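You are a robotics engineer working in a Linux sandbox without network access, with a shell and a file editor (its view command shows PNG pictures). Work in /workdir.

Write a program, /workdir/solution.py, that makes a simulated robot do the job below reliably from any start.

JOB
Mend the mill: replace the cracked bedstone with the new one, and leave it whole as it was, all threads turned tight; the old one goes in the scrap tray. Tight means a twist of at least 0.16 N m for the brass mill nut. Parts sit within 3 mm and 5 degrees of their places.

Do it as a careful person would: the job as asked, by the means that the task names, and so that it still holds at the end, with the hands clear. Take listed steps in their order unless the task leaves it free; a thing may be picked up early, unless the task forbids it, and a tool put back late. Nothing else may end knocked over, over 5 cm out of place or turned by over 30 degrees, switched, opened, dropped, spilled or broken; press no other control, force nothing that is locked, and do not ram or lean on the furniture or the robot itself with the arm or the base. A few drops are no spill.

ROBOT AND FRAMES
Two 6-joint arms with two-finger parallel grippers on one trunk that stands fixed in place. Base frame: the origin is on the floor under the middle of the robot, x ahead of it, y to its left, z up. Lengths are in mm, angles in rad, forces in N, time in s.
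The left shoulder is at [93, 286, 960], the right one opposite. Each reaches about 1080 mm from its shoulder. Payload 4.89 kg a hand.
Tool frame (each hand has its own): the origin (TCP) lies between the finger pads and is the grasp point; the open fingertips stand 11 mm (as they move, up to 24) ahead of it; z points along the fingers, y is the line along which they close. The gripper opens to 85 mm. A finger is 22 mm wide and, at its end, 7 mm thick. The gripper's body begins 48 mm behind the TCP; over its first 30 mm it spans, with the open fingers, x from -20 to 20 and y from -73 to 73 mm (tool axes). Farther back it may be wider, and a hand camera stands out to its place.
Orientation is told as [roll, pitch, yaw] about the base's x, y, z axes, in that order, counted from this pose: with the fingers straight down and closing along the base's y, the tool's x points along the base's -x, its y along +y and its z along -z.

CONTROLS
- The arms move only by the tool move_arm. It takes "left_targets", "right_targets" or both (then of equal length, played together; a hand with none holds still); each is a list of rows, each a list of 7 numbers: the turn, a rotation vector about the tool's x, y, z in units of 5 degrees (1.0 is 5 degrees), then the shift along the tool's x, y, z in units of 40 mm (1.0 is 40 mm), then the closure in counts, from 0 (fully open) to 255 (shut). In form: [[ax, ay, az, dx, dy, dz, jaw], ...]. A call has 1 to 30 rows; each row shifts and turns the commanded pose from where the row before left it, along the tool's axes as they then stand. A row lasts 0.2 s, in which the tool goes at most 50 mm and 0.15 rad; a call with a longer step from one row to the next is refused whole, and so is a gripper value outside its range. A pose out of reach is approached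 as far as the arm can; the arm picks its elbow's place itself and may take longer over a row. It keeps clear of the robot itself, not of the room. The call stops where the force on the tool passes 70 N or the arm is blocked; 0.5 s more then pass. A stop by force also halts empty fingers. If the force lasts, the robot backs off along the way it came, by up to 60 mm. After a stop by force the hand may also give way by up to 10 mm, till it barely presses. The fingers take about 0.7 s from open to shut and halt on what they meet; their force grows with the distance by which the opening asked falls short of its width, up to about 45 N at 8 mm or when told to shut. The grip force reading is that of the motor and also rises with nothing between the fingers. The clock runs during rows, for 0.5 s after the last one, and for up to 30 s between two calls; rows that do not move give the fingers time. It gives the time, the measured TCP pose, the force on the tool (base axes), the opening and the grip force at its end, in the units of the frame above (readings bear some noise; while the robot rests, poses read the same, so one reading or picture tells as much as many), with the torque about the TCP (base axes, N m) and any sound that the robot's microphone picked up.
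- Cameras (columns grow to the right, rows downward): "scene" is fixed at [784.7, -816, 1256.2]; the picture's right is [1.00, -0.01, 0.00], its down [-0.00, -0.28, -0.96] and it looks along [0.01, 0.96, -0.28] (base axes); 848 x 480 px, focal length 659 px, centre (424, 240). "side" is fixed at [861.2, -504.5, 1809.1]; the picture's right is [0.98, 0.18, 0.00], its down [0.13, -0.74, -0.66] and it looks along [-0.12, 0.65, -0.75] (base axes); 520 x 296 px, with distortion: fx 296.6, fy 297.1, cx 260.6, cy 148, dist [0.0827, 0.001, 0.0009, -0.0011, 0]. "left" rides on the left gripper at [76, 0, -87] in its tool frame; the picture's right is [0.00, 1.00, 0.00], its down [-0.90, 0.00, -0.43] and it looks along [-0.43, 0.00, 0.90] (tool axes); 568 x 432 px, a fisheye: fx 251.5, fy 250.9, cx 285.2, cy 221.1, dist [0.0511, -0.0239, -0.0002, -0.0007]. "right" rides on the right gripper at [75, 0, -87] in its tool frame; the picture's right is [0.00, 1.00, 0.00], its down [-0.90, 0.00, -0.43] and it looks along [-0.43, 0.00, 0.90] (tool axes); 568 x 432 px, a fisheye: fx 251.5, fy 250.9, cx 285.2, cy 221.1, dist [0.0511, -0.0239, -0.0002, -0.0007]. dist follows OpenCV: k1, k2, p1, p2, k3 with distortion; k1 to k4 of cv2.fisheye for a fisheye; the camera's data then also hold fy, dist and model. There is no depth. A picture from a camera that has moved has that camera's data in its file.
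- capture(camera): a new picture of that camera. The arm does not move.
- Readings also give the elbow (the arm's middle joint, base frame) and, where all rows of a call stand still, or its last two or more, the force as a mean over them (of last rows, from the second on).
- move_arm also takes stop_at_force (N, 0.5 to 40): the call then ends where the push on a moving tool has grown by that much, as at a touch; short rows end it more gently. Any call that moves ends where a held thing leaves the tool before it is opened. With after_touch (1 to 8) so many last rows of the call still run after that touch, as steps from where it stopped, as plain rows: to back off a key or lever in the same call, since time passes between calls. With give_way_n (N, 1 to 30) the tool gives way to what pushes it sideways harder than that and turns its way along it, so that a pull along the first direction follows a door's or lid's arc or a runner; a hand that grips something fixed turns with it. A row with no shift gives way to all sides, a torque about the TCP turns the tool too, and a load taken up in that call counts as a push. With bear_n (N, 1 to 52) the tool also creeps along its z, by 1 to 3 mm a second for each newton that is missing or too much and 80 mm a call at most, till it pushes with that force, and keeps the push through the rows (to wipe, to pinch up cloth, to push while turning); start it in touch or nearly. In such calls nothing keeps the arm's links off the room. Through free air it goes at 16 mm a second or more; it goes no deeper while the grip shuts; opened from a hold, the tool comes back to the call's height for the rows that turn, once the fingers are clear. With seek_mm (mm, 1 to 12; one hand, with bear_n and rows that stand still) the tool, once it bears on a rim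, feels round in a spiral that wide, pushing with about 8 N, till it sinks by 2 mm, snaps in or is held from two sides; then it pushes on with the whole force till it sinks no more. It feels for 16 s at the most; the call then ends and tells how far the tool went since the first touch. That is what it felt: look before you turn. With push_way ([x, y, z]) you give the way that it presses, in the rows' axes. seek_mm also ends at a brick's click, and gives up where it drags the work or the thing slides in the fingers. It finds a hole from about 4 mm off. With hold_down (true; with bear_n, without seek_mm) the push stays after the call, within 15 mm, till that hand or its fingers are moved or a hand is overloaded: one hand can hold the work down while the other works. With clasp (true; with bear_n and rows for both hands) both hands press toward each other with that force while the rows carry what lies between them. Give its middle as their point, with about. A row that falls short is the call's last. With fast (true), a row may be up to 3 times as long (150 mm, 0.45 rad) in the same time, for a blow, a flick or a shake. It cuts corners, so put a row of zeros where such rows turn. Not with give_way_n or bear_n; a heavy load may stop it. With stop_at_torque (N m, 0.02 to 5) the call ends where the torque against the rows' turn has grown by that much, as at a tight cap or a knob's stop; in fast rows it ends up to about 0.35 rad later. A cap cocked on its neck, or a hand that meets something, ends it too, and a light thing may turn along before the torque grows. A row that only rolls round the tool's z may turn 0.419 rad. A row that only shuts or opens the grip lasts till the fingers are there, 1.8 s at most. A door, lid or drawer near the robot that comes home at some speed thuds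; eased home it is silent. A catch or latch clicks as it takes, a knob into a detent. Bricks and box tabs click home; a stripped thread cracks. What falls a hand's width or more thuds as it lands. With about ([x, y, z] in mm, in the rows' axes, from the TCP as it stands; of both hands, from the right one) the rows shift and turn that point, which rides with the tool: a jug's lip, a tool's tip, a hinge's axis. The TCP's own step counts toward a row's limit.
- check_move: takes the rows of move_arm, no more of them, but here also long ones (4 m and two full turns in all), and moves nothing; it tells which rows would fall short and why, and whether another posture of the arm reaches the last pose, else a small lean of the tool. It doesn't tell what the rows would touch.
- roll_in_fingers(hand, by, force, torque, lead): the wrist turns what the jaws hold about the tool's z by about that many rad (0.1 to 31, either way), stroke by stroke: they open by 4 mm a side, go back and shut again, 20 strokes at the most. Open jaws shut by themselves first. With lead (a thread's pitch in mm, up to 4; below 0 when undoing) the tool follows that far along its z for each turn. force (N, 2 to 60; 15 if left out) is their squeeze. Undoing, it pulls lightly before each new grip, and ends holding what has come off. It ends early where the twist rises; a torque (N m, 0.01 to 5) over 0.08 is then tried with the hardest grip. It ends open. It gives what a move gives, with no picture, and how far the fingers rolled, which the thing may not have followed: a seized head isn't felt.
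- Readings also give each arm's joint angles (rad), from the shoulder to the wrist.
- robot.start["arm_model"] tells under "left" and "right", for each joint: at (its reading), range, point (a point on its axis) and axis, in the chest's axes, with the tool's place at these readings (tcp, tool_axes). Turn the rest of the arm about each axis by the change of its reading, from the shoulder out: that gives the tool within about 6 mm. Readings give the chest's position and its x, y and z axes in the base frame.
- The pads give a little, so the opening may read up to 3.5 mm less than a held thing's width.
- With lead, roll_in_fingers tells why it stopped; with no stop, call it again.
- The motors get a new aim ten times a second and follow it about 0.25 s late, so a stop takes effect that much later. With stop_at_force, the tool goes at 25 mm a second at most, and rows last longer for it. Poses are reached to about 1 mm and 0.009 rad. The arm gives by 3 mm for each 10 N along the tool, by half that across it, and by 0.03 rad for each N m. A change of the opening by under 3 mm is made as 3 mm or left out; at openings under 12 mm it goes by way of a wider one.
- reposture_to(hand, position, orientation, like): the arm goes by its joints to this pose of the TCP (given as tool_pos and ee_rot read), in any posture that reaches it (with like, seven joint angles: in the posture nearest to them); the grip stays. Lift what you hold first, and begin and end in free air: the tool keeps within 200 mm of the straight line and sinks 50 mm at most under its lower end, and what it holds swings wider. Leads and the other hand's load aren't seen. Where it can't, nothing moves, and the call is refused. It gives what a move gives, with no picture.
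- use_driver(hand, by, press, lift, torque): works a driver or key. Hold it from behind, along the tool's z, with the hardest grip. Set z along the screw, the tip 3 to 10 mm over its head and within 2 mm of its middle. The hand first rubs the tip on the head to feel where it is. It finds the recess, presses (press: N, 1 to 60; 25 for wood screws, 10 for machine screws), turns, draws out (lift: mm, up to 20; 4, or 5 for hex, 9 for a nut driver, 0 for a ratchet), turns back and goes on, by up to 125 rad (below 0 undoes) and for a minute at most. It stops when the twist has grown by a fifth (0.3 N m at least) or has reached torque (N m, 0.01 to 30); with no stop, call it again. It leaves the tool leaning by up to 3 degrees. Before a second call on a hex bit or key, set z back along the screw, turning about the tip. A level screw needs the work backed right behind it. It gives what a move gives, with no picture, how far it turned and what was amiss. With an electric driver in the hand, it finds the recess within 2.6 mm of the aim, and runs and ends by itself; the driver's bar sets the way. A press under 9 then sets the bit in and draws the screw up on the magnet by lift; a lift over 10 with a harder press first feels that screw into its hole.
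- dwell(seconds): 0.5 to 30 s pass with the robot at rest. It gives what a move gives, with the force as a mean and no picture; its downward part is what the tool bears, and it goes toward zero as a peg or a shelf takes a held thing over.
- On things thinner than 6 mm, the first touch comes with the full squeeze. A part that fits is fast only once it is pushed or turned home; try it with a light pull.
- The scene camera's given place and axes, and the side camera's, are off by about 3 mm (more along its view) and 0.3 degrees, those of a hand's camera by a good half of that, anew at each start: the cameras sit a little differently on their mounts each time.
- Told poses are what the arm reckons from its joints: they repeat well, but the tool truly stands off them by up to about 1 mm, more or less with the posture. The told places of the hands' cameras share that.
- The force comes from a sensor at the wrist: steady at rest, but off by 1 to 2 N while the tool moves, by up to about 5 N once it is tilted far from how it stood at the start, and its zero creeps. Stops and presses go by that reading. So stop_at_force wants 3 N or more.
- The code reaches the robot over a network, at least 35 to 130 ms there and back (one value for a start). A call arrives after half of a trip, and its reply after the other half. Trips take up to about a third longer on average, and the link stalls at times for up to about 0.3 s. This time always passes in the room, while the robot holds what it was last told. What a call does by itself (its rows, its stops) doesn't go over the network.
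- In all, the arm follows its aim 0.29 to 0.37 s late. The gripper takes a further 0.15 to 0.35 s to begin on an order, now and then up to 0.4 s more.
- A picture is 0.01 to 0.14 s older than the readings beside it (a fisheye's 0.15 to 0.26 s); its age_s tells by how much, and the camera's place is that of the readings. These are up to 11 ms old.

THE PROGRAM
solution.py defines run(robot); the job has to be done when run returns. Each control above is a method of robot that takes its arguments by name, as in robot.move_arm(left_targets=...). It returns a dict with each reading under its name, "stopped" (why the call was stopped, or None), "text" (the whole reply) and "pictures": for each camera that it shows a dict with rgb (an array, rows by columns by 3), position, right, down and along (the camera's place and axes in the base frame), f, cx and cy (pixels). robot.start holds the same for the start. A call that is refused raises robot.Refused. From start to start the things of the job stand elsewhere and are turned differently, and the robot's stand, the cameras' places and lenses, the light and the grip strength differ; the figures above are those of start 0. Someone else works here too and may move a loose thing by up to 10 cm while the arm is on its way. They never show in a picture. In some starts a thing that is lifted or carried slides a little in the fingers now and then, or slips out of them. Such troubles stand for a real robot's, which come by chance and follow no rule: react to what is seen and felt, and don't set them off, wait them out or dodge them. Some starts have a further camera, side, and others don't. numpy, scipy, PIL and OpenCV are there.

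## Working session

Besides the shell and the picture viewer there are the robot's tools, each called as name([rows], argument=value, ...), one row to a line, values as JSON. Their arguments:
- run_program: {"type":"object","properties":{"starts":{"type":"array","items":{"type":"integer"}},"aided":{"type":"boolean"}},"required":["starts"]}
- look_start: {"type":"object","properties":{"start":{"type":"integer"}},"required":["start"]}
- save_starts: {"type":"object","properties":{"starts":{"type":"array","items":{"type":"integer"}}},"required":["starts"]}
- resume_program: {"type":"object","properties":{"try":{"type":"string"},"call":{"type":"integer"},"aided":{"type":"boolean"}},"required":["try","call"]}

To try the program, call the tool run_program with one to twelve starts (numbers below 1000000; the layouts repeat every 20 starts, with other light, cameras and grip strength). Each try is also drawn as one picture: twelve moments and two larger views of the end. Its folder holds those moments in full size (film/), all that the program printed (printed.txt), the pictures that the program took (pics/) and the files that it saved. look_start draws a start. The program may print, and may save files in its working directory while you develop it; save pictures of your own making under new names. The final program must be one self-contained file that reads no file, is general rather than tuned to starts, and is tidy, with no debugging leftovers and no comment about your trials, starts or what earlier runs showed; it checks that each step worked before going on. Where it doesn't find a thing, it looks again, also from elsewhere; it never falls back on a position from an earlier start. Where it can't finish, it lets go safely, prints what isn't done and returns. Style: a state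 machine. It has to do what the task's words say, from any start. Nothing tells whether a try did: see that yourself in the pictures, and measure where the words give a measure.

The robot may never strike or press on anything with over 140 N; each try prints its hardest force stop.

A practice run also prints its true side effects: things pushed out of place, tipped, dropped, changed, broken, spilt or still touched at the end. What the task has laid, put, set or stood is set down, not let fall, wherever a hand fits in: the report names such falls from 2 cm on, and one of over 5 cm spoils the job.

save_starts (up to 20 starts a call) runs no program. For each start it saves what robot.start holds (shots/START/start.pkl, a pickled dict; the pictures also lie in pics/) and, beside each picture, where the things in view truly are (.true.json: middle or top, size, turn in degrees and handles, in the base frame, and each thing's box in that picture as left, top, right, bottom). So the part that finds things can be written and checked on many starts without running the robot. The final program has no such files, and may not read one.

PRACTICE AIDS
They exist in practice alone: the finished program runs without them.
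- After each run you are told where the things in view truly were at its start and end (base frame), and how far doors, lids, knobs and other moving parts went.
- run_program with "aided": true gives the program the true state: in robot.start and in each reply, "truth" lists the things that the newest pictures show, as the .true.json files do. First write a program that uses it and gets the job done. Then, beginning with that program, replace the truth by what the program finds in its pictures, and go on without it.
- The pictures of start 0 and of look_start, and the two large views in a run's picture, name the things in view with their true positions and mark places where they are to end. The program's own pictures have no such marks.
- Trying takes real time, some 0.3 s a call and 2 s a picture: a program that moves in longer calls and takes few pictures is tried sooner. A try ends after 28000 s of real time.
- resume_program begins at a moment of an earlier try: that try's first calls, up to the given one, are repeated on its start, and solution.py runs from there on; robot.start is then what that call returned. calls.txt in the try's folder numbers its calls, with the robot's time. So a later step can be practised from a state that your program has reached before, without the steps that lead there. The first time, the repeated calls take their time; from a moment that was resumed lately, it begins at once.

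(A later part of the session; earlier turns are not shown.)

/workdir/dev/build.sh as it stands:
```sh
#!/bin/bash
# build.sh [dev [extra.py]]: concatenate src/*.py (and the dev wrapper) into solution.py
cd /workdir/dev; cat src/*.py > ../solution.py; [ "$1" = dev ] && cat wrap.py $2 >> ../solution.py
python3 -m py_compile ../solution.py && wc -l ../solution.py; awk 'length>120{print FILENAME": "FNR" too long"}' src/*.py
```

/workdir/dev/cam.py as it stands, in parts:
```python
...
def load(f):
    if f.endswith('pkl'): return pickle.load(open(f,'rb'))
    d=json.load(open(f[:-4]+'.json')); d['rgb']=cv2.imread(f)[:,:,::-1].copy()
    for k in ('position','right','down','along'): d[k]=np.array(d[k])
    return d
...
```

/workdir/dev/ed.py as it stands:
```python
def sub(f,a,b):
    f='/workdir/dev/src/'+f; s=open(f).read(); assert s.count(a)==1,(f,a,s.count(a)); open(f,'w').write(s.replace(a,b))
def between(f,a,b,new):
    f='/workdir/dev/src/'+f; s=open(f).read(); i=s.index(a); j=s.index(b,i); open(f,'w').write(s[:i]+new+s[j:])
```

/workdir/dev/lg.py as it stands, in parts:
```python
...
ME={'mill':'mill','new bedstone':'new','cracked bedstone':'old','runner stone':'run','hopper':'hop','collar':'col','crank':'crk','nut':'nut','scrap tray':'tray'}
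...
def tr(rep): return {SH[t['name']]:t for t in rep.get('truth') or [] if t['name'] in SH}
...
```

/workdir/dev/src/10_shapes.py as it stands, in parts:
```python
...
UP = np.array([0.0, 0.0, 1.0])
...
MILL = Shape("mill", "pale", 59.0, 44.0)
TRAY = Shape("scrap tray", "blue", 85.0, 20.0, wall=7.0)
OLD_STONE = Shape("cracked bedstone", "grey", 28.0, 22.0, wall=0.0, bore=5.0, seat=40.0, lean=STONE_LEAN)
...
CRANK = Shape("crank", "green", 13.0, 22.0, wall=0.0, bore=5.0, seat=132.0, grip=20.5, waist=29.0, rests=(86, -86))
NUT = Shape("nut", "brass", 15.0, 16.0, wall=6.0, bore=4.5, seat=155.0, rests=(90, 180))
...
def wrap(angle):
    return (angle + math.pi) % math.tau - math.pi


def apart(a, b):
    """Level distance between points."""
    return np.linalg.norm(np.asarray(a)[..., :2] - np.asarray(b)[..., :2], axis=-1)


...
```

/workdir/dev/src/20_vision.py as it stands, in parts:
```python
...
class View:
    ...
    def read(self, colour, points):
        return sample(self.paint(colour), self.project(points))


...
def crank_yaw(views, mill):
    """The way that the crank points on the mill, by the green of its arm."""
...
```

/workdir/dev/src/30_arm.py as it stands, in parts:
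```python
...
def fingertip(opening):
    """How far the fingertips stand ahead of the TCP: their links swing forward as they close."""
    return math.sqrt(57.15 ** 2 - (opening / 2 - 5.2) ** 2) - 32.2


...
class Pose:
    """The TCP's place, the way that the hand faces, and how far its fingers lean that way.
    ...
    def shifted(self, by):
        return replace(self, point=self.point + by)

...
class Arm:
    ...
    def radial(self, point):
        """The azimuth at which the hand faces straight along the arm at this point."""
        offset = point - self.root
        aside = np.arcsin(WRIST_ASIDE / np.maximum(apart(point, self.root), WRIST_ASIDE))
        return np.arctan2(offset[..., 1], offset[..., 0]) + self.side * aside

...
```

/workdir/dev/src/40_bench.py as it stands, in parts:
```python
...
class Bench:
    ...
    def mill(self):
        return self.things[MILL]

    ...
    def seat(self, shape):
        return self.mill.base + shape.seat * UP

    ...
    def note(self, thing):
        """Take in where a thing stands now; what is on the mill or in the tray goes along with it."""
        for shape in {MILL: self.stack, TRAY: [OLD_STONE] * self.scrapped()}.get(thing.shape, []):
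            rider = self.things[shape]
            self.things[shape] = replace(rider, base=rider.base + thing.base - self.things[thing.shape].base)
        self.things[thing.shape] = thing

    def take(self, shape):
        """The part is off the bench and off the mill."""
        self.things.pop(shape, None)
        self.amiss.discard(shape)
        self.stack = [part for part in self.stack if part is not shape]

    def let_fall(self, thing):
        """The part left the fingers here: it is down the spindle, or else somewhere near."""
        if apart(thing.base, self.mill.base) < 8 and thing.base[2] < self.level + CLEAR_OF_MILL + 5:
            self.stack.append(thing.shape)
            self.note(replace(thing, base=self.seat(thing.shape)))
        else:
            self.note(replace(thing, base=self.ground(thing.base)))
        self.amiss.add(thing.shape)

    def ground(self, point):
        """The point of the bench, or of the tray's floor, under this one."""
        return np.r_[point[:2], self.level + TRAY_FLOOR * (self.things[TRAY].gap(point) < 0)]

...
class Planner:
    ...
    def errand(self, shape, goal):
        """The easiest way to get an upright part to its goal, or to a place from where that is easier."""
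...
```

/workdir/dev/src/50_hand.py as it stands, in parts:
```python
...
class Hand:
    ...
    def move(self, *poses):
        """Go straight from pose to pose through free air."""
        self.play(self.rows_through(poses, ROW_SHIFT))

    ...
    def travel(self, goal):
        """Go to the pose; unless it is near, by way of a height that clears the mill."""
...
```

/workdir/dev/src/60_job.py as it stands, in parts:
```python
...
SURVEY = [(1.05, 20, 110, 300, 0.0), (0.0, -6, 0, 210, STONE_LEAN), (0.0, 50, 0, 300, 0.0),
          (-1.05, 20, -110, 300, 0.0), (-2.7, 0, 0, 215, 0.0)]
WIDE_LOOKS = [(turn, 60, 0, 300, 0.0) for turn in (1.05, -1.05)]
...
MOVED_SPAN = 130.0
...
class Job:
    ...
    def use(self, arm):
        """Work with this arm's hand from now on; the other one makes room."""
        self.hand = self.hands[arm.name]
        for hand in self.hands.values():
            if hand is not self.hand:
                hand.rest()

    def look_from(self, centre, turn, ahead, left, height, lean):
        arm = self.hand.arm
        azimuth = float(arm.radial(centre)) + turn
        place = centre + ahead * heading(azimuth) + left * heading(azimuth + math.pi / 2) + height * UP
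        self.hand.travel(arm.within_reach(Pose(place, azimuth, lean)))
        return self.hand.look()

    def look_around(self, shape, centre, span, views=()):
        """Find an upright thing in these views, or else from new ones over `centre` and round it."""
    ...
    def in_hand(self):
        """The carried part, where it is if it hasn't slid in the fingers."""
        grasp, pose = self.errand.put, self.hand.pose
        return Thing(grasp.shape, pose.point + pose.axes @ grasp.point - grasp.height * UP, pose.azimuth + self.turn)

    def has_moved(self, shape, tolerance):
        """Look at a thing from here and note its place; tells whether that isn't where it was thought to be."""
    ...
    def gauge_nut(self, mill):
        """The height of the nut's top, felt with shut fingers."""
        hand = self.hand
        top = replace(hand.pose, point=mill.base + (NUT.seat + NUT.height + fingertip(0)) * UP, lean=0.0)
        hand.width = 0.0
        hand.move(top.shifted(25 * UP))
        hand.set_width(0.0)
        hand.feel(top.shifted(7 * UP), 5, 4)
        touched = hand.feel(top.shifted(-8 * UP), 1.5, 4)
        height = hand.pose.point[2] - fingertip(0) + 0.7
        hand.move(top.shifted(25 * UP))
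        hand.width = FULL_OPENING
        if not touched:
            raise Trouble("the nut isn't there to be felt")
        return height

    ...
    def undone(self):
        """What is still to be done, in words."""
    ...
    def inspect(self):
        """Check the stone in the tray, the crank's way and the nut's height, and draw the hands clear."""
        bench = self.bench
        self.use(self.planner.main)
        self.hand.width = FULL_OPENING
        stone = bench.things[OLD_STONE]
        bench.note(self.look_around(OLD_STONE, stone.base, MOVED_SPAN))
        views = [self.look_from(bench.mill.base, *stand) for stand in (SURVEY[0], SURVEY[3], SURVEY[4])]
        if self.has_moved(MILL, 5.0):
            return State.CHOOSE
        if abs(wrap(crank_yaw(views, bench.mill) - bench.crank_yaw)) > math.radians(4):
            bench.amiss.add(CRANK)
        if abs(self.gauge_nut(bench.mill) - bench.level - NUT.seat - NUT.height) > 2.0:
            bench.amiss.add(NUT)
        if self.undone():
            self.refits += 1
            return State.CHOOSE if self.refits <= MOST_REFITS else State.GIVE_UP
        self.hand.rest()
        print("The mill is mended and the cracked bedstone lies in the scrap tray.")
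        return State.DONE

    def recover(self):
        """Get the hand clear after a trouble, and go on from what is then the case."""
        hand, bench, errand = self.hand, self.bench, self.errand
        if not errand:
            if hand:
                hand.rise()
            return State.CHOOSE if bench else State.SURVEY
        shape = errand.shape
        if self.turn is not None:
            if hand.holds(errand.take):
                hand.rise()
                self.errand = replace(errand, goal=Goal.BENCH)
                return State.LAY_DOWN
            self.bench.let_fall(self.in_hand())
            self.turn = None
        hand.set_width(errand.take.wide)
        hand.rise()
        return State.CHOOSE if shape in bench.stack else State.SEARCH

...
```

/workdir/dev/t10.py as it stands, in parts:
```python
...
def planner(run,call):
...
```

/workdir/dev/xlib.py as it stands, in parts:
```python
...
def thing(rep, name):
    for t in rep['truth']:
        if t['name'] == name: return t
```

run_program(starts=[77,78,79,80,81,82,83,84,85,86,87,88], aided=true)

```text
start 77: the program ran to its end; ended at 677 s after 318 calls; force stops 0; side effects: none; picture: runs/010_start77/film.png
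truly, at the start (base frame, mm): green mill middle [626.0, -305.0, 884.0], turned -104.0 degrees; bedstone middle [695.0, -487.0, 811.0], turned 155.0 degrees; red runner stone middle [626.0, -305.0, 873.0], turned -104.0 degrees; copper hopper middle [626.0, -305.0, 901.0], turned -104.0 degrees; steel collar middle [626.0, -305.0, 925.0], turned -104.0 degrees; green crank middle [618.0, -335.0, 953.0], turned -104.0 degrees; brass mill nut middle [626.0, -305.0, 963.0], turned -104.0 degrees; cracked bedstone middle [626.0, -305.0, 851.0], turned -104.0 degrees; scrap top [630.0, -605.0, 804.0], turned 0.0 degrees; water mister trigger middle [825.0, -655.0, 980.0], turned to -0.0 degrees (shut 0.0, open 20.0); scrap tray middle [630.0, -605.0, 811.0], turned 0.0 degrees; water mister middle [825.0, -685.0, 912.0], turned -90.0 degrees
truly, at the end (base frame, mm): green mill middle [626.0, -305.0, 884.0], turned -104.0 degrees; bedstone middle [625.0, -305.0, 851.0], turned -177.0 degrees; red runner stone middle [626.0, -305.0, 873.0], turned -106.0 degrees; copper hopper middle [626.0, -305.0, 901.0], turned -106.0 degrees; steel collar middle [626.0, -305.0, 925.0], turned -106.0 degrees; green crank middle [618.0, -335.0, 953.0], turned -105.0 degrees; brass mill nut middle [626.0, -305.0, 963.0], turned -165.0 degrees; cracked bedstone middle [632.0, -609.0, 815.0], turned -151.0 degrees; scrap top [630.0, -605.0, 804.0], turned 0.0 degrees
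truly, parts that move: water mister trigger turns from 0 (shut) to 20 (open) degrees: -0 at the start, -0 to -0 on the way, -0 at the end; card drawer slides from 0 (shut) to 340 (open) mm: 0 at the start, 0 to 0 on the way, 0 at the end; gilding drawer slides from 0 (shut) to 340 (open) mm: 0 at the start, 0 to 0 on the way, 0 at the end; cloth drawer slides from 0 (shut) to 340 (open) mm: 0 at the start, 0 to 0 on the way, 0 at the end
The mill is mended and the cracked bedstone lies in the scrap tray.

start 78: the program ran to its end; ended at 708 s after 314 calls; force stops 0; side effects: none; picture: runs/010_start78/film.png
truly, at the start (base frame, mm): green mill middle [556.0, -206.0, 884.0], turned -128.0 degrees; bedstone middle [536.0, -423.0, 811.0], turned -30.0 degrees; red runner stone middle [556.0, -206.0, 873.0], turned -128.0 degrees; copper hopper middle [556.0, -206.0, 901.0], turned -128.0 degrees; steel collar middle [556.0, -206.0, 925.0], turned -128.0 degrees; green crank middle [537.0, -231.0, 953.0], turned -128.0 degrees; brass mill nut middle [556.0, -206.0, 963.0], turned -128.0 degrees; cracked bedstone middle [556.0, -206.0, 851.0], turned -128.0 degrees; scrap top [580.0, -655.0, 804.0], turned 0.0 degrees; water mister trigger middle [775.0, -704.0, 980.0], turned to -0.0 degrees (shut 0.0, open 20.0); scrap tray middle [580.0, -655.0, 811.0], turned 0.0 degrees; water mister middle [775.0, -735.0, 912.0], turned -90.0 degrees; sponge middle [770.0, -570.0, 816.0]; sanding block middle [770.0, -490.0, 815.0], turned 0.0 degrees
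truly, at the end (base frame, mm): green mill middle [555.0, -208.0, 884.0], turned -127.0 degrees; bedstone middle [555.0, -208.0, 851.0], turned -7.0 degrees; red runner stone middle [555.0, -208.0, 873.0], turned -127.0 degrees; copper hopper middle [555.0, -208.0, 901.0], turned -126.0 degrees; steel collar middle [556.0, -208.0, 925.0], turned -126.0 degrees; green crank middle [536.0, -234.0, 953.0], turned -127.0 degrees; brass mill nut middle [555.0, -208.0, 963.0], turned 180.0 degrees; cracked bedstone middle [585.0, -663.0, 815.0], turned 163.0 degrees; scrap top [580.0, -655.0, 804.0], turned 0.0 degrees
truly, parts that move: water mister trigger turns from 0 (shut) to 20 (open) degrees: -0 at the start, -0 to -0 on the way, -0 at the end; card drawer slides from 0 (shut) to 340 (open) mm: 0 at the start, 0 to 0 on the way, 0 at the end; gilding drawer slides from 0 (shut) to 340 (open) mm: 0 at the start, 0 to 0 on the way, 0 at the end; cloth drawer slides from 0 (shut) to 340 (open) mm: 0 at the start, 0 to 0 on the way, 0 at the end
The mill is mended and the cracked bedstone lies in the scrap tray.

start 79: the program ran to its end; ended at 645 s after 305 calls; force stops 0; side effects: none; picture: runs/010_start79/film.png
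truly, at the start (base frame, mm): green mill middle [675.0, 313.0, 884.0], turned -83.0 degrees; bedstone middle [728.0, 156.0, 811.0], turned -99.0 degrees; red runner stone middle [675.0, 313.0, 873.0], turned -83.0 degrees; copper hopper middle [675.0, 313.0, 901.0], turned -83.0 degrees; steel collar middle [675.0, 313.0, 925.0], turned -83.0 degrees; green crank middle [679.0, 282.0, 953.0], turned -83.0 degrees; brass mill nut middle [675.0, 313.0, 963.0], turned -83.0 degrees; cracked bedstone middle [675.0, 313.0, 851.0], turned -83.0 degrees; scrap top [857.0, 72.0, 804.0], turned 1.0 degrees; gilded panel middle [594.0, 700.0, 809.0], turned -44.0 degrees; beech paint case middle [332.0, 629.0, 817.0], turned -45.0 degrees; finished olive panel middle [693.0, 601.0, 809.0], turned -47.0 degrees
truly, at the end (base frame, mm): green mill middle [675.0, 313.0, 884.0], turned -83.0 degrees; bedstone middle [674.0, 314.0, 851.0], turned -91.0 degrees; red runner stone middle [676.0, 313.0, 873.0], turned -83.0 degrees; copper hopper middle [675.0, 314.0, 901.0], turned -83.0 degrees; steel collar middle [675.0, 314.0, 925.0], turned -83.0 degrees; green crank middle [679.0, 282.0, 953.0], turned -84.0 degrees; brass mill nut middle [675.0, 313.0, 963.0], turned -126.0 degrees; cracked bedstone middle [858.0, 71.0, 815.0], turned -82.0 degrees; scrap top [857.0, 72.0, 804.0], turned 1.0 degrees
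truly, parts that move: card drawer slides from 0 (shut) to 340 (open) mm: 0 at the start, 0 to 0 on the way, 0 at the end; gilding drawer slides from 0 (shut) to 340 (open) mm: 0 at the start, 0 to 0 on the way, 0 at the end; water mister trigger turns from 0 (shut) to 20 (open) degrees: -0 at the start, -0 to -0 on the way, -0 at the end; cloth drawer slides from 0 (shut) to 340 (open) mm: 0 at the start, 0 to 0 on the way, 0 at the end
The mill is mended and the cracked bedstone lies in the scrap tray.

start 80: the program ran to its end; ended at 725 s after 314 calls; force stops 0; side effects: none; picture: runs/010_start80/film.png
truly, at the start (base frame, mm): green mill middle [750.0, 206.0, 884.0], turned -8.0 degrees; bedstone middle [881.0, 14.0, 811.0], turned -64.0 degrees; red runner stone middle [750.0, 206.0, 873.0], turned -8.0 degrees; copper hopper middle [750.0, 206.0, 901.0], turned -8.0 degrees; steel collar middle [750.0, 206.0, 925.0], turned -8.0 degrees; green crank middle [781.0, 202.0, 953.0], turned -8.0 degrees; brass mill nut middle [750.0, 206.0, 963.0], turned -8.0 degrees; cracked bedstone middle [750.0, 206.0, 851.0], turned -8.0 degrees; scrap top [1015.0, -53.0, 804.0], turned 45.0 degrees
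truly, at the end (base frame, mm): green mill middle [750.0, 206.0, 884.0], turned -8.0 degrees; bedstone middle [750.0, 207.0, 851.0], turned -76.0 degrees; red runner stone middle [750.0, 206.0, 873.0], turned 7.0 degrees; copper hopper middle [750.0, 207.0, 901.0], turned -8.0 degrees; steel collar middle [750.0, 206.0, 925.0], turned -3.0 degrees; green crank middle [781.0, 201.0, 953.0], turned -9.0 degrees; brass mill nut middle [750.0, 206.0, 963.0], turned -60.0 degrees; cracked bedstone middle [1016.0, -56.0, 815.0], turned -41.0 degrees; scrap top [1015.0, -53.0, 804.0], turned 45.0 degrees; beech paint case middle [438.0, 523.0, 817.0], turned -45.0 degrees
truly, parts that move: card drawer slides from 0 (shut) to 340 (open) mm: 0 at the start, 0 to 0 on the way, 0 at the end; gilding drawer slides from 0 (shut) to 340 (open) mm: 0 at the start, 0 to 0 on the way, 0 at the end; water mister trigger turns from 0 (shut) to 20 (open) degrees: -0 at the start, -0 to -0 on the way, -0 at the end; cloth drawer slides from 0 (shut) to 340 (open) mm: 0 at the start, 0 to 0 on the way, 0 at the end
The mill is mended and the cracked bedstone lies in the scrap tray.

start 81: the program ran to its end; ended at 756 s after 355 calls; force stops 0; side effects: none; picture: runs/010_start81/film.png
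truly, at the start (base frame, mm): green mill middle [744.0, 233.0, 884.0], turned -25.0 degrees; bedstone middle [873.0, 173.0, 811.0], turned 57.0 degrees; red runner stone middle [744.0, 233.0, 873.0], turned -25.0 degrees; copper hopper middle [744.0, 233.0, 901.0], turned -25.0 degrees; steel collar middle [744.0, 233.0, 925.0], turned -25.0 degrees; green crank middle [773.0, 220.0, 953.0], turned -25.0 degrees; brass mill nut middle [744.0, 233.0, 963.0], turned -25.0 degrees; cracked bedstone middle [744.0, 233.0, 851.0], turned -25.0 degrees; scrap top [909.0, 53.0, 804.0], turned 45.0 degrees
truly, at the end (base frame, mm): green mill middle [744.0, 233.0, 884.0], turned -25.0 degrees; bedstone middle [745.0, 233.0, 851.0], turned 125.0 degrees; red runner stone middle [744.0, 233.0, 873.0], turned -23.0 degrees; copper hopper middle [745.0, 233.0, 901.0], turned -18.0 degrees; steel collar middle [744.0, 234.0, 925.0], turned -21.0 degrees; green crank middle [773.0, 220.0, 953.0], turned -26.0 degrees; brass mill nut middle [744.0, 233.0, 963.0], turned -72.0 degrees; cracked bedstone middle [907.0, 47.0, 815.0], turned -12.0 degrees; scrap top [909.0, 53.0, 804.0], turned 45.0 degrees
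truly, parts that move: water mister trigger turns from 0 (shut) to 20 (open) degrees: -0 at the start, -0 to -0 on the way, -0 at the end; cloth drawer slides from 0 (shut) to 340 (open) mm: 0 at the start, 0 to 0 on the way, 0 at the end; card drawer slides from 0 (shut) to 340 (open) mm: 0 at the start, 0 to 0 on the way, 0 at the end; gilding drawer slides from 0 (shut) to 340 (open) mm: 0 at the start, 0 to 0 on the way, 0 at the end
grip: the hopper isn't between the fingers
The mill is mended and the cracked bedstone lies in the scrap tray.

start 82: the program ran to its end; ended at 671 s after 309 calls; force stops 0; side effects: none; picture: runs/010_start82/film.png
truly, at the start (base frame, mm): green mill middle [687.0, 221.0, 884.0], turned -42.0 degrees; bedstone middle [773.0, 107.0, 811.0], turned -10.0 degrees; red runner stone middle [687.0, 221.0, 873.0], turned -42.0 degrees; copper hopper middle [687.0, 221.0, 901.0], turned -42.0 degrees; steel collar middle [687.0, 221.0, 925.0], turned -42.0 degrees; green crank middle [710.0, 200.0, 953.0], turned -42.0 degrees; brass mill nut middle [687.0, 221.0, 963.0], turned -42.0 degrees; cracked bedstone middle [687.0, 221.0, 851.0], turned -42.0 degrees; scrap top [944.0, 18.0, 804.0], turned 45.0 degrees; agate burnisher middle [798.0, 359.0, 806.0], turned 135.0 degrees; finished olive panel middle [728.0, 566.0, 809.0], turned -47.0 degrees; varnish brush middle [827.0, 371.0, 806.0], turned 135.0 degrees
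truly, at the end (base frame, mm): green mill middle [687.0, 221.0, 884.0], turned -42.0 degrees; bedstone middle [688.0, 221.0, 851.0], turned -64.0 degrees; red runner stone middle [688.0, 221.0, 873.0], turned -42.0 degrees; copper hopper middle [687.0, 221.0, 901.0], turned -42.0 degrees; steel collar middle [687.0, 222.0, 925.0], turned -42.0 degrees; green crank middle [711.0, 200.0, 953.0], turned -43.0 degrees; brass mill nut middle [687.0, 221.0, 963.0], turned -91.0 degrees; cracked bedstone middle [945.0, 16.0, 815.0], turned -76.0 degrees; scrap top [944.0, 18.0, 804.0], turned 45.0 degrees; beech paint case middle [368.0, 594.0, 817.0], turned -45.0 degrees
truly, parts that move: card drawer slides from 0 (shut) to 340 (open) mm: 0 at the start, 0 to 0 on the way, 0 at the end; water mister trigger turns from 0 (shut) to 20 (open) degrees: -0 at the start, -0 to -0 on the way, -0 at the end; gilding drawer slides from 0 (shut) to 340 (open) mm: 0 at the start, 0 to 0 on the way, 0 at the end; cloth drawer slides from 0 (shut) to 340 (open) mm: 0 at the start, 0 to 0 on the way, 0 at the end
The mill is mended and the cracked bedstone lies in the scrap tray.

start 83: the program ran to its end; ended at 818 s after 375 calls; force stops 0; side effects: none; picture: runs/010_start83/film.png
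truly, at the start (base frame, mm): green mill middle [559.0, -308.0, 884.0], turned -80.0 degrees; bedstone middle [558.0, -518.0, 811.0], turned 60.0 degrees; red runner stone middle [559.0, -308.0, 873.0], turned -80.0 degrees; copper hopper middle [559.0, -308.0, 901.0], turned -80.0 degrees; steel collar middle [559.0, -308.0, 925.0], turned -80.0 degrees; green crank middle [564.0, -339.0, 953.0], turned -79.0 degrees; brass mill nut middle [559.0, -308.0, 963.0], turned -79.0 degrees; cracked bedstone middle [559.0, -308.0, 851.0], turned -80.0 degrees; scrap top [580.0, -655.0, 804.0], turned 0.0 degrees; water mister trigger middle [775.0, -704.0, 980.0], turned to -0.0 degrees (shut 0.0, open 20.0); scrap tray middle [580.0, -655.0, 811.0], turned 0.0 degrees; water mister middle [775.0, -735.0, 912.0], turned -90.0 degrees; sponge middle [770.0, -570.0, 816.0]; sanding block middle [770.0, -490.0, 815.0], turned 0.0 degrees; teaspoon middle [765.0, -635.0, 807.0], turned 0.0 degrees; stirring stick middle [715.0, -760.0, 802.0], turned -90.0 degrees
truly, at the end (base frame, mm): green mill middle [558.0, -308.0, 884.0], turned -80.0 degrees; bedstone middle [558.0, -308.0, 851.0], turned 81.0 degrees; red runner stone middle [558.0, -308.0, 873.0], turned -79.0 degrees; copper hopper middle [559.0, -309.0, 901.0], turned -36.0 degrees; steel collar middle [559.0, -308.0, 925.0], turned -29.0 degrees; green crank middle [564.0, -339.0, 953.0], turned -81.0 degrees; brass mill nut middle [558.0, -308.0, 963.0], turned -133.0 degrees; cracked bedstone middle [580.0, -661.0, 815.0], turned -127.0 degrees; scrap top [580.0, -655.0, 804.0], turned 0.0 degrees
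truly, parts that move: water mister trigger turns from 0 (shut) to 20 (open) degrees: -0 at the start, -0 to -0 on the way, -0 at the end; card drawer slides from 0 (shut) to 340 (open) mm: 0 at the start, 0 to 0 on the way, 0 at the end; gilding drawer slides from 0 (shut) to 340 (open) mm: 0 at the start, 0 to 0 on the way, 0 at the end; cloth drawer slides from 0 (shut) to 340 (open) mm: 0 at the start, 0 to 0 on the way, 0 at the end
lay_down: the right hand was stopped: stopped in row 6 (right hand): the held thing left the tool; the commanded pose is now the measured one
lay_down: the right hand was stopped: stopped in row 2 (right hand): the held thing left the tool; the commanded pose is now the measured one
lift: the crank slipped from the fingers
The mill is mended and the cracked bedstone lies in the scrap tray.

start 84: the program ran to its end; ended at 303 s after 156 calls; force stops 0; side effects: none; picture: runs/010_start84/film.png
truly, at the start (base frame, mm): green mill middle [732.0, 234.0, 884.0], turned -120.0 degrees; bedstone middle [927.0, 211.0, 811.0], turned 15.0 degrees; red runner stone middle [732.0, 234.0, 873.0], turned -120.0 degrees; copper hopper middle [732.0, 234.0, 901.0], turned -120.0 degrees; steel collar middle [732.0, 234.0, 925.0], turned -120.0 degrees; green crank middle [716.0, 207.0, 953.0], turned -120.0 degrees; brass mill nut middle [732.0, 234.0, 963.0], turned -120.0 degrees; cracked bedstone middle [732.0, 234.0, 851.0], turned -120.0 degrees; scrap top [952.0, 24.0, 804.0], turned 139.0 degrees; beech paint case middle [438.0, 594.0, 817.0], turned -45.0 degrees
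truly, at the end (base frame, mm): green mill middle [732.0, 234.0, 884.0], turned -120.0 degrees; bedstone middle [927.0, 211.0, 811.0], turned 15.0 degrees; red runner stone middle [732.0, 234.0, 873.0], turned -120.0 degrees; copper hopper middle [732.0, 234.0, 901.0], turned -120.0 degrees; steel collar middle [732.0, 234.0, 925.0], turned -120.0 degrees; green crank middle [716.0, 207.0, 952.0], turned -120.0 degrees; brass mill nut middle [732.0, 234.0, 970.0], turned -71.0 degrees; cracked bedstone middle [732.0, 234.0, 851.0], turned -120.0 degrees; scrap top [952.0, 24.0, 804.0], turned 139.0 degrees; beech paint case middle [438.0, 594.0, 817.0], turned -45.0 degrees
truly, parts that move: card drawer slides from 0 (shut) to 340 (open) mm: 0 at the start, 0 to 0 on the way, 0 at the end; water mister trigger turns from 0 (shut) to 20 (open) degrees: -0 at the start, -0 to -0 on the way, -0 at the end; light box power button slides from 0 (shut) to 2 (open) mm: -0 at the start, -0 to -0 on the way, -0 at the end; kitchen scale tare button slides from 0 (shut) to 2 (open) mm: -0 at the start, -0 to -0 on the way, -0 at the end; gilding drawer slides from 0 (shut) to 340 (open) mm: 0 at the start, 0 to 0 on the way, 0 at the end
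lift: the nut slipped from the fingers
The nut is nowhere to be seen.
Not done: the new bedstone isn't on the mill; the nut isn't on the mill; the cracked bedstone isn't in the scrap tray.

start 85: the program ran to its end; ended at 683 s after 314 calls; force stops 0; side effects: none; picture: runs/010_start85/film.png
truly, at the start (base frame, mm): green mill middle [745.0, 305.0, 884.0], turned -23.0 degrees; bedstone middle [858.0, 180.0, 811.0], turned -47.0 degrees; red runner stone middle [745.0, 305.0, 873.0], turned -23.0 degrees; copper hopper middle [745.0, 305.0, 901.0], turned -23.0 degrees; steel collar middle [745.0, 304.0, 925.0], turned -23.0 degrees; green crank middle [774.0, 292.0, 953.0], turned -23.0 degrees; brass mill nut middle [745.0, 305.0, 963.0], turned -23.0 degrees; cracked bedstone middle [745.0, 305.0, 851.0], turned -23.0 degrees; scrap top [950.0, 62.0, 804.0], turned -5.0 degrees; beech paint case middle [403.0, 629.0, 817.0], turned -45.0 degrees
truly, at the end (base frame, mm): green mill middle [745.0, 304.0, 884.0], turned -23.0 degrees; bedstone middle [746.0, 304.0, 851.0], turned -49.0 degrees; red runner stone middle [746.0, 304.0, 873.0], turned -22.0 degrees; copper hopper middle [745.0, 305.0, 901.0], turned -15.0 degrees; steel collar middle [746.0, 304.0, 925.0], turned -20.0 degrees; green crank middle [774.0, 292.0, 953.0], turned -24.0 degrees; brass mill nut middle [745.0, 304.0, 963.0], turned -69.0 degrees; cracked bedstone middle [955.0, 61.0, 815.0], turned -27.0 degrees; scrap top [950.0, 62.0, 804.0], turned -5.0 degrees; beech paint case middle [403.0, 629.0, 817.0], turned -45.0 degrees
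truly, parts that move: card drawer slides from 0 (shut) to 340 (open) mm: 0 at the start, 0 to 0 on the way, 0 at the end; gilding drawer slides from 0 (shut) to 340 (open) mm: 0 at the start, 0 to 0 on the way, 0 at the end; cloth drawer slides from 0 (shut) to 340 (open) mm: 0 at the start, 0 to 0 on the way, 0 at the end; water mister trigger turns from 0 (shut) to 20 (open) degrees: -0 at the start, -0 to -0 on the way, -0 at the end
The mill is mended and the cracked bedstone lies in the scrap tray.

start 86: the program ran to its end; ended at 690 s after 310 calls; force stops 0; side effects: none; picture: runs/010_start86/film.png
truly, at the start (base frame, mm): green mill middle [779.0, 186.0, 884.0], turned -75.0 degrees; bedstone middle [908.0, 36.0, 811.0], turned 109.0 degrees; red runner stone middle [779.0, 186.0, 873.0], turned -75.0 degrees; copper hopper middle [779.0, 186.0, 901.0], turned -75.0 degrees; steel collar middle [779.0, 186.0, 925.0], turned -75.0 degrees; green crank middle [787.0, 156.0, 953.0], turned -75.0 degrees; brass mill nut middle [779.0, 186.0, 963.0], turned -75.0 degrees; cracked bedstone middle [779.0, 186.0, 851.0], turned -75.0 degrees; scrap top [1015.0, -53.0, 804.0], turned 45.0 degrees; beech paint case middle [438.0, 523.0, 817.0], turned -45.0 degrees
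truly, at the end (base frame, mm): green mill middle [779.0, 186.0, 884.0], turned -75.0 degrees; bedstone middle [778.0, 186.0, 851.0], turned 88.0 degrees; red runner stone middle [778.0, 185.0, 873.0], turned -76.0 degrees; copper hopper middle [778.0, 186.0, 901.0], turned -77.0 degrees; steel collar middle [778.0, 186.0, 925.0], turned -81.0 degrees; green crank middle [785.0, 155.0, 953.0], turned -79.0 degrees; brass mill nut middle [779.0, 186.0, 963.0], turned -139.0 degrees; cracked bedstone middle [1019.0, -56.0, 815.0], turned -104.0 degrees; scrap top [1015.0, -53.0, 804.0], turned 45.0 degrees; beech paint case middle [438.0, 523.0, 817.0], turned -45.0 degrees
truly, parts that move: card drawer slides from 0 (shut) to 340 (open) mm: 0 at the start, 0 to 0 on the way, 0 at the end; gilding drawer slides from 0 (shut) to 340 (open) mm: 0 at the start, 0 to 0 on the way, 0 at the end; water mister trigger turns from 0 (shut) to 20 (open) degrees: -0 at the start, -0 to -0 on the way, -0 at the end; cloth drawer slides from 0 (shut) to 340 (open) mm: 0 at the start, 0 to 0 on the way, 0 at the end
The mill is mended and the cracked bedstone lies in the scrap tray.

start 87: the program ran to its end; ended at 747 s after 332 calls; force stops 0; side effects: none; picture: runs/010_start87/film.png
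truly, at the start (base frame, mm): green mill middle [752.0, 278.0, 884.0], turned -6.0 degrees; bedstone middle [913.0, 128.0, 811.0], turned 58.0 degrees; red runner stone middle [752.0, 278.0, 873.0], turned -6.0 degrees; copper hopper middle [752.0, 278.0, 901.0], turned -6.0 degrees; steel collar middle [752.0, 278.0, 925.0], turned -6.0 degrees; green crank middle [784.0, 275.0, 953.0], turned -6.0 degrees; brass mill nut middle [752.0, 278.0, 963.0], turned -6.0 degrees; cracked bedstone middle [752.0, 278.0, 851.0], turned -6.0 degrees; scrap top [1015.0, 18.0, 804.0], turned 45.0 degrees; beech paint case middle [438.0, 594.0, 817.0], turned -45.0 degrees
truly, at the end (base frame, mm): green mill middle [752.0, 278.0, 884.0], turned -6.0 degrees; bedstone middle [751.0, 278.0, 851.0], turned 34.0 degrees; red runner stone middle [751.0, 278.0, 873.0], turned -70.0 degrees; copper hopper middle [752.0, 278.0, 901.0], turned -17.0 degrees; steel collar middle [752.0, 278.0, 925.0], turned -7.0 degrees; green crank middle [783.0, 275.0, 953.0], turned -6.0 degrees; brass mill nut middle [752.0, 278.0, 963.0], turned -50.0 degrees; cracked bedstone middle [1016.0, 16.0, 815.0], turned -15.0 degrees; scrap top [1015.0, 18.0, 804.0], turned 45.0 degrees; beech paint case middle [438.0, 594.0, 817.0], turned -45.0 degrees
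truly, parts that move: card drawer slides from 0 (shut) to 340 (open) mm: 0 at the start, 0 to 0 on the way, 0 at the end; gilding drawer slides from 0 (shut) to 340 (open) mm: 0 at the start, 0 to 0 on the way, 0 at the end; water mister trigger turns from 0 (shut) to 20 (open) degrees: -0 at the start, -0 to -0 on the way, -0 at the end; cloth drawer slides from 0 (shut) to 340 (open) mm: 0 at the start, 0 to 0 on the way, 0 at the end
grip: the runner stone isn't between the fingers
The mill is mended and the cracked bedstone lies in the scrap tray.

start 88: the program ran to its end; ended at 664 s after 318 calls; force stops 0; side effects: none; picture: runs/010_start88/film.png
truly, at the start (base frame, mm): green mill middle [739.0, 193.0, 884.0], turned -89.0 degrees; bedstone middle [810.0, 33.0, 811.0], turned -123.0 degrees; red runner stone middle [739.0, 193.0, 873.0], turned -89.0 degrees; copper hopper middle [739.0, 193.0, 901.0], turned -89.0 degrees; steel collar middle [739.0, 193.0, 925.0], turned -89.0 degrees; green crank middle [740.0, 162.0, 953.0], turned -89.0 degrees; brass mill nut middle [739.0, 193.0, 963.0], turned -89.0 degrees; cracked bedstone middle [739.0, 193.0, 851.0], turned -89.0 degrees; scrap top [979.0, -18.0, 804.0], turned 45.0 degrees; beech paint case middle [403.0, 559.0, 817.0], turned -45.0 degrees; gilded panel middle [665.0, 629.0, 809.0], turned -44.0 degrees
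truly, at the end (base frame, mm): green mill middle [739.0, 193.0, 884.0], turned -89.0 degrees; bedstone middle [739.0, 194.0, 851.0], turned -117.0 degrees; red runner stone middle [738.0, 194.0, 873.0], turned -92.0 degrees; copper hopper middle [738.0, 193.0, 901.0], turned -83.0 degrees; steel collar middle [739.0, 194.0, 925.0], turned -88.0 degrees; green crank middle [740.0, 162.0, 953.0], turned -89.0 degrees; brass mill nut middle [739.0, 193.0, 963.0], turned -138.0 degrees; cracked bedstone middle [984.0, -23.0, 815.0], turned -127.0 degrees; scrap top [979.0, -18.0, 804.0], turned 45.0 degrees; beech paint case middle [403.0, 559.0, 817.0], turned -45.0 degrees
truly, parts that move: card drawer slides from 0 (shut) to 340 (open) mm: 0 at the start, 0 to 0 on the way, 0 at the end; water mister trigger turns from 0 (shut) to 20 (open) degrees: -0 at the start, -0 to -0 on the way, -0 at the end; gilding drawer slides from 0 (shut) to 340 (open) mm: 0 at the start, 0 to 0 on the way, 0 at the end; cloth drawer slides from 0 (shut) to 340 (open) mm: 0 at the start, 0 to 0 on the way, 0 at the end
The mill is mended and the cracked bedstone lies in the scrap tray.
```

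```bash
cd /workdir/dev; python3 lg.py 84 'unscrew|lift|recover' 52 76 | cut -c1-135; python3 - <<'EOF'
from lg import *
import math
for r in sorted(glob.glob('/workdir/runs/010_*')):
    L=pickle.load(open(r+'/log.pkl','rb')); out=[]; T={}; y0=None
    for e in L:
        if e['kind']=='call':
            T=tr(e['reply']) or T
        elif e['kind']=='state' and 'crk' in T:
            y=T['crk']['yaw']
            if y0 is None and e['name']=='choose': y0=y; out.append('est%+.1f'%((math.degrees(e['things']['crank'][1])-y+180)%360-180))
            if e['errand'] and e['errand'][3]=='MILL' and e['errand'][1]=='crank' and e['name'] in('grip',): out.append('pickest%+.1f'%((math.degrees(e['things']['crank'][1])-y+180)%360-180))
            if e['errand'] and e['errand'][3]=='MILL' and e['errand'][1]=='nut' and e['name'] in('approach','screw') or e['name'] in('inspect','end'): out.append('%s%+.1f'%(e['name'][:3],(y-y0+180)%360-180))
    print(r[-2:],' '.join(out))
EOF
```

```text
52 14 732.7,233.9,986.9 a2.67 F -1,-1,-6 T-0.03 o30.0/34  nut:732,234,967 y61 t0
53 6F 732.7,233.9,987.0 a2.68 F -2,-0,-1 T-0.01 o30.0/34 stothe force on the tool  nut:732,234,967 y61 t0
54 1 732.5,233.9,985.9 a2.68 F -0,-0,0 T-0.01 o40.0/0  nut:732,234,967 y61 t0
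55 14 732.7,234.0,987.5 a-2.83 F 0,-0,0 T0.00 o40.0/0  nut:732,234,967 y61 t0
56 1 732.6,234.4,987.6 a-2.83 F 0,0,0 T-0.03 o29.2/33  nut:732,234,967 y61 t0
57 1 732.6,234.5,987.6 a-2.83 F 0,-0,-3 T-0.04 o29.2/32  nut:732,234,967 y62 t0
58 14 732.7,234.1,988.7 a2.67 F -1,-1,-3 T-0.03 o29.2/32  nut:732,234,968 y17 t0
59 6F 732.7,234.1,988.7 a2.67 F -1,-1,0 T-0.01 o29.2/32 stothe force on the tool  nut:732,234,968 y17 t0
60 1 732.4,234.1,987.7 a2.67 F 0,0,0 T0.01 o40.5/0  nut:732,234,968 y17 t0
61 14 732.4,233.9,988.0 a-2.82 F -1,-1,0 T-0.01 o40.5/0  nut:732,234,968 y17 t0
62 1 732.3,234.5,988.1 a-2.82 F 0,0,0 T-0.02 o30.0/34  nut:732,234,968 y17 t0
63 1 732.3,234.5,988.1 a-2.82 F 0,-0,-3 T-0.02 o30.0/33  nut:732,234,968 y17 t0
64 14 732.4,234.0,989.4 a2.67 F -0,-1,-4 T-0.06 o30.0/33  nut:732,234,970 y-28 t0
65 6F 732.4,234.0,989.4 a2.67 F -1,-0,-0 T-0.03 o30.0/33 stothe force on the tool  nut:732,234,970 y-28 t0
66 1 732.5,233.9,988.2 a2.67 F 0,-0,-0 T-0.01 o40.0/0  nut:732,234,970 y-28 t0
67 14 732.6,233.9,989.5 a-2.83 F 0,-0,0 T-0.02 o40.0/0  nut:732,234,970 y-28 t0
68 1 732.5,234.4,989.5 a-2.83 F -1,2,-0 T-0.03 o29.2/32  nut:732,234,970 y-28 t0
69 1 732.5,234.4,989.5 a-2.83 F -0,0,-0 T-0.05 o29.2/32  nut:732,234,970 y-28 t0
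70 1 732.5,234.4,989.5 a-2.83 F -0,-0,-3 T-0.04 o29.2/32  nut:732,234,970 y-28 t0
71 14 732.8,234.3,993.1 a2.67 F 0,0,-1 T-0.01 o29.2/32  nut:732,235,973 y-73 t0
72 6F 732.8,234.3,997.8 a2.67 F 1,-0,-0 T0.00 o29.2/32  nut:732,234,978 y-73 t0
# 73 state lift nut 
73 6F 732.5,234.3,1025.3 a2.67 F 0,-0,-0 T-0.03 o20.0/0 stothe held thing left th nut:732,234,970 y-71 t0
# 74 trouble lift nut the nut slipped from the fingers
# 74 state recover nut 
74 1 732.4,234.3,1025.2 a2.67 F 0,-0,0 T-0.03 o46.0/0  nut:732,234,970 y-71 t0
75 3F 732.4,234.5,1039.9 a2.67 F 0,0,0 T-0.03 o46.0/0  nut:732,234,970 y-71 t0
77 est+0.0 pickest+0.2 app-1.0 scr+0.0 ins-1.0 end-1.0
78 est+1.0 pickest+0.6 app+0.0 scr+1.0 ins+1.0 end+1.0
79 est+0.0 pickest+0.1 app+0.0 scr+0.0 ins-1.0 end-1.0
80 est+0.0 pickest-0.8 app+1.0 scr+1.0 ins-1.0 end-1.0
81 est-1.0 pickest+0.2 app-1.0 scr+0.0 ins-1.0 end-1.0
82 est-0.0 pickest+0.5 app+0.0 scr+1.0 ins-1.0 end-1.0
83 est-1.0 pickest-0.5 pickest-0.6 app-2.0 scr-2.0 ins-2.0 end-2.0
84 est+0.0 end+0.0
85 est+0.0 pickest+0.6 app+0.0 scr+0.0 ins-1.0 end-1.0
86 est-1.0 pickest-0.2 app+0.0 scr+0.0 ins-1.0 end-4.0
87 est-0.0 pickest+0.4 app-1.0 scr-1.0 ins+0.0 end+0.0
88 est+0.0 pickest+1.4 app-1.0 scr+0.0 ins+0.0 end+0.0
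```

```bash
cd /workdir/dev; ls ../runs | cut -c1-3 | uniq -c | tr '\n' ' '; cat > slips.py <<'EOF'
# real slips: where the part was when the last good call ended, where the hand stopped, where the part came to lie
from lg import *
for r in sorted(x for p in sys.argv[1:] for x in glob.glob('/workdir/runs/%s_*'%p)):
    try: L=pickle.load(open(r+'/log.pkl','rb'))
    except Exception: continue
    T={}; se=None; prev=None
    for i,e in enumerate(L):
        if e['kind']!='call':
            se=e
            if e['name']=='lift' and e['kind']=='state': p0=prev
            continue
        rep=e['reply']; h=se and se['hand']
        if 'left the tool' in (rep.get('stopped') or ''):
            part=ME[se['errand'][1]]; m=se['things']['mill'][0]; p=np.array(rep[h+'_tool_pos']); q=np.array(p0[h+'_tool_pos'])
            later=[tr(x['reply']) for x in L[i+1:i+8] if x['kind']=='call']; t=next((x[part] for x in later[::-1] if part in x),None)
            print(r[-11:],part,se['name'],se['errand'][3],'from h%.0f r%.0f'%(q[2]-m[2],np.hypot(*(q-m)[:2])),'at h%.0f r%.0f'%(p[2]-m[2],np.hypot(*(p-m)[:2])),t and 'lies h%.0f r%.0f off %.0f tilt %s'%(t['centre'][2]-m[2],np.hypot(*(np.array(t['centre'])-m)[:2]),np.hypot(*(np.array(t['centre'])-p)[:2]),t['tilt']))
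        if h and h+'_tool_pos' in rep: prev=rep
EOF
python3 slips.py 003 004 005 006 007 008 009 010; python3 lg.py 86 'inspect' 0 999 crk,nut | cut -c1-150 | tail -9
```

```text
      1 002       3 003      12 004       1 005      12 006      12 007       4 008       8 009      12 010 005_start40 nut lift MILL from h28 r129 at h85 r129 lies h8 r143 off 50 tilt 180
006_start42 new lift MILL from h26 r143 at h94 r144 lies h11 r146 off 7 tilt 0
006_start47 nut screw MILL from h27 r146 at h195 r1 lies h163 r1 off 1 tilt 0
006_start48 crk lay_down BENCH from h160 r0 at h176 r261 lies h11 r301 off 55 tilt 86
006_start50 crk lay_down BENCH from h160 r0 at h74 r137 lies h22 r156 off 22 tilt 0
006_start50 run lift MILL from h25 r148 at h86 r148 lies h11 r148 off 10 tilt 0
006_start51 nut lay_down BENCH from h28 r127 at h98 r129 lies h8 r139 off 86 tilt 0
006_start52 run lay_down BENCH from h87 r6 at h95 r152 lies h12 r153 off 1 tilt 0
007_start63 run drop BENCH from h87 r6 at h104 r162 lies h11 r164 off 9 tilt 0
010_start83 col lay_down BENCH from h145 r0 at h222 r176 lies h7 r131 off 50 tilt 180
010_start83 hop lay_down BENCH from h126 r0 at h113 r213 None
010_start83 crk lift MILL from h28 r180 at h99 r180 lies h22 r168 off 18 tilt 0
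010_start84 nut lift BENCH from h198 r0 at h225 r1 lies h170 r1 off 1 tilt 0
302 capture crk:787,156,953 y-76 t3 nut:779,186,963 y-139 t0
303 capture crk:787,156,953 y-76 t3 nut:779,186,963 y-139 t0
304 1 778.9,184.4,1020.8 a-2.83 F -1,-1,0 T0.03 o0.0/27  crk:787,156,953 y-76 t3 nut:779,186,963 y-139 t0
305 1 778.9,184.5,1020.9 a-2.83 F -0,-1,1 T0.02 o0.0/27  crk:787,156,953 y-76 t3 nut:779,186,963 y-139 t0
306 4F 778.7,184.4,1003.5 a-2.83 F -1,-1,1 T0.04 o0.0/27  crk:787,156,953 y-76 t3 nut:779,186,963 y-139 t0
307 11F 778.6,185.2,995.3 a-2.83 F -0,-1,2 T0.04 o0.0/27 stothe force on the tool  crk:785,155,953 y-79 t4 nut:779,186,963 y-139 t0
308 1 778.7,185.1,1020.3 a-2.83 F -1,-1,0 T0.02 o0.0/28  crk:785,155,953 y-79 t3 nut:779,186,963 y-139 t0
309 22 419.6,418.1,1200.7 a0.01 F -0,-1,0 T0.02 o85.2/0  crk:785,155,953 y-79 t3 nut:779,186,963 y-139 t0
310 2 419.7,419.6,1200.7 a-0.01 F -1,-1,0 T0.02 o85.2/0  crk:785,155,953 y-79 t3 nut:779,186,963 y-139 t0
```

```bash
cd /workdir/dev && python3 - <<'EOF'
from ed import *
between('40_bench.py','    def let_fall(','    def ground(','''    def let_fall(self, thing, over_spindle):
        """The part is out of the fingers: down the spindle, or else somewhere near the thing's place."""
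        self.take(thing.shape)
        self.note(replace(thing, base=self.seat(thing.shape) if over_spindle else self.ground(thing.base)))
        self.stack += [thing.shape] * over_spindle
        self.amiss.add(thing.shape)

''')
sub('60_job.py','''            self.bench.let_fall(self.in_hand())
            self.turn = None
''','''            bench.let_fall(self.in_hand(), over_spindle=bool(apart(self.in_hand().base, bench.mill.base) < 8))
            self.turn = None
        elif shape in bench.amiss and hand.read("opening") < errand.take.width - 5:
            bench.let_fall(bench.things[shape], over_spindle=False)
''')
between('60_job.py','        stone = bench.things[OLD_STONE]\n','        if self.undone():','''        views = [self.look_from(bench.things[TRAY].base, *WIDE_LOOKS[0])]
        for shape in (TRAY, OLD_STONE):
            bench.note(self.look_around(shape, bench.things[shape].base, MOVED_SPAN, views))
        self.look_from(bench.mill.base, *SURVEY[-1])
        self.has_moved(MILL, 5.0)
        if abs(self.gauge_nut(bench.mill) - bench.level - NUT.seat - NUT.height) > 2.0:
            bench.amiss.add(NUT)
        views = [self.look_from(bench.mill.base, *stand) for stand in SURVEY[::-1] if not stand[-1]]
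        if abs(wrap(crank_yaw(views, bench.mill) - bench.crank_yaw)) > math.radians(4):
            bench.amiss.add(CRANK)
''')
EOF
sed -n '/def inspect/,/def give_up/p' src/60_job.py
```

```text
    def inspect(self):
        """Check the stone in the tray, the crank's way and the nut's height, and draw the hands clear."""
        bench = self.bench
        self.use(self.planner.main)
        self.hand.width = FULL_OPENING
        views = [self.look_from(bench.things[TRAY].base, *WIDE_LOOKS[0])]
        for shape in (TRAY, OLD_STONE):
            bench.note(self.look_around(shape, bench.things[shape].base, MOVED_SPAN, views))
        self.look_from(bench.mill.base, *SURVEY[-1])
        self.has_moved(MILL, 5.0)
        if abs(self.gauge_nut(bench.mill) - bench.level - NUT.seat - NUT.height) > 2.0:
            bench.amiss.add(NUT)
        views = [self.look_from(bench.mill.base, *stand) for stand in SURVEY[::-1] if not stand[-1]]
        if abs(wrap(crank_yaw(views, bench.mill) - bench.crank_yaw)) > math.radians(4):
            bench.amiss.add(CRANK)
        if self.undone():
            self.refits += 1
            return State.CHOOSE if self.refits <= MOST_REFITS else State.GIVE_UP
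        self.hand.rest()
        print("The mill is mended and the cracked bedstone lies in the scrap tray.")
        return State.DONE

    def recover(self):
        """Get the hand clear after a trouble, and go on from what is then the case."""
        hand, bench, errand = self.hand, self.bench, self.errand
        if not errand:
            if hand:
                hand.rise()
            return State.CHOOSE if bench else State.SURVEY
        shape = errand.shape
        if self.turn is not None:
            if hand.holds(errand.take):
                hand.rise()
                self.errand = replace(errand, goal=Goal.BENCH)
                return State.LAY_DOWN
            bench.let_fall(self.in_hand(), over_spindle=bool(apart(self.in_hand().base, bench.mill.base) < 8))
            self.turn = None
        elif shape in bench.amiss and hand.read("opening") < errand.take.width - 5:
            bench.let_fall(bench.things[shape], over_spindle=False)
        hand.set_width(errand.take.wide)
        hand.rise()
        return State.CHOOSE if shape in bench.stack else State.SEARCH

    def give_up(self):
```

```bash
cd /workdir/dev && python3 - <<'EOF'
from ed import *
sub('40_bench.py','''        self.stack += [thing.shape] * over_spindle
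        self.amiss.add(thing.shape)
''','''        self.amiss.add(thing.shape)
        if over_spindle:
            self.stack.append(thing.shape)
''')
sub('60_job.py','''bench.let_fall(self.in_hand(), over_spindle=bool(apart(self.in_hand().base, bench.mill.base) < 8))''','''bench.let_fall(self.in_hand(), over_spindle=apart(self.in_hand().base, bench.mill.base) < 8)''')
between('60_job.py','''        """Check the stone in the tray, the crank''','''        if self.undone():''','''        """Check the nut's height, the crank's way and the stone in the tray, and draw the hands clear."""
        bench = self.bench
        self.use(self.planner.main)
        if abs(self.gauge_nut(bench.mill) - bench.level - NUT.seat - NUT.height) > 2.0:
            bench.amiss.add(NUT)
        views = [self.look_from(bench.mill.base, *stand) for stand in SURVEY]
        if abs(wrap(crank_yaw(views, bench.mill) - bench.crank_yaw)) > math.radians(4):
            bench.amiss.add(CRANK)
        views = [self.look_from(bench.things[TRAY].base, *WIDE_LOOKS[0])]
        for shape in (TRAY, OLD_STONE):
            bench.note(self.look_around(shape, bench.things[shape].base, MOVED_SPAN, views))
''')
sub('60_job.py','''        top = replace(hand.pose, point=mill.base + (NUT.seat + NUT.height + fingertip(0)) * UP, lean=0.0)
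        hand.width = 0.0
        hand.move(top.shifted(25 * UP))
''','''        top = Pose(mill.base + (NUT.seat + NUT.height + fingertip(0)) * UP, float(hand.arm.radial(mill.base)))
        hand.travel(top.shifted(25 * UP))
''')
EOF
sed -n '/def gauge_nut/,/def check_held/p' src/60_job.py; ./build.sh dev
```

```text
    def gauge_nut(self, mill):
        """The height of the nut's top, felt with shut fingers."""
        hand = self.hand
        top = Pose(mill.base + (NUT.seat + NUT.height + fingertip(0)) * UP, float(hand.arm.radial(mill.base)))
        hand.travel(top.shifted(25 * UP))
        hand.set_width(0.0)
        hand.feel(top.shifted(7 * UP), 5, 4)
        touched = hand.feel(top.shifted(-8 * UP), 1.5, 4)
        height = hand.pose.point[2] - fingertip(0) + 0.7
        hand.move(top.shifted(25 * UP))
        hand.width = FULL_OPENING
        if not touched:
            raise Trouble("the nut isn't there to be felt")
        return height

    def check_held(self):
1599 ../solution.py
```

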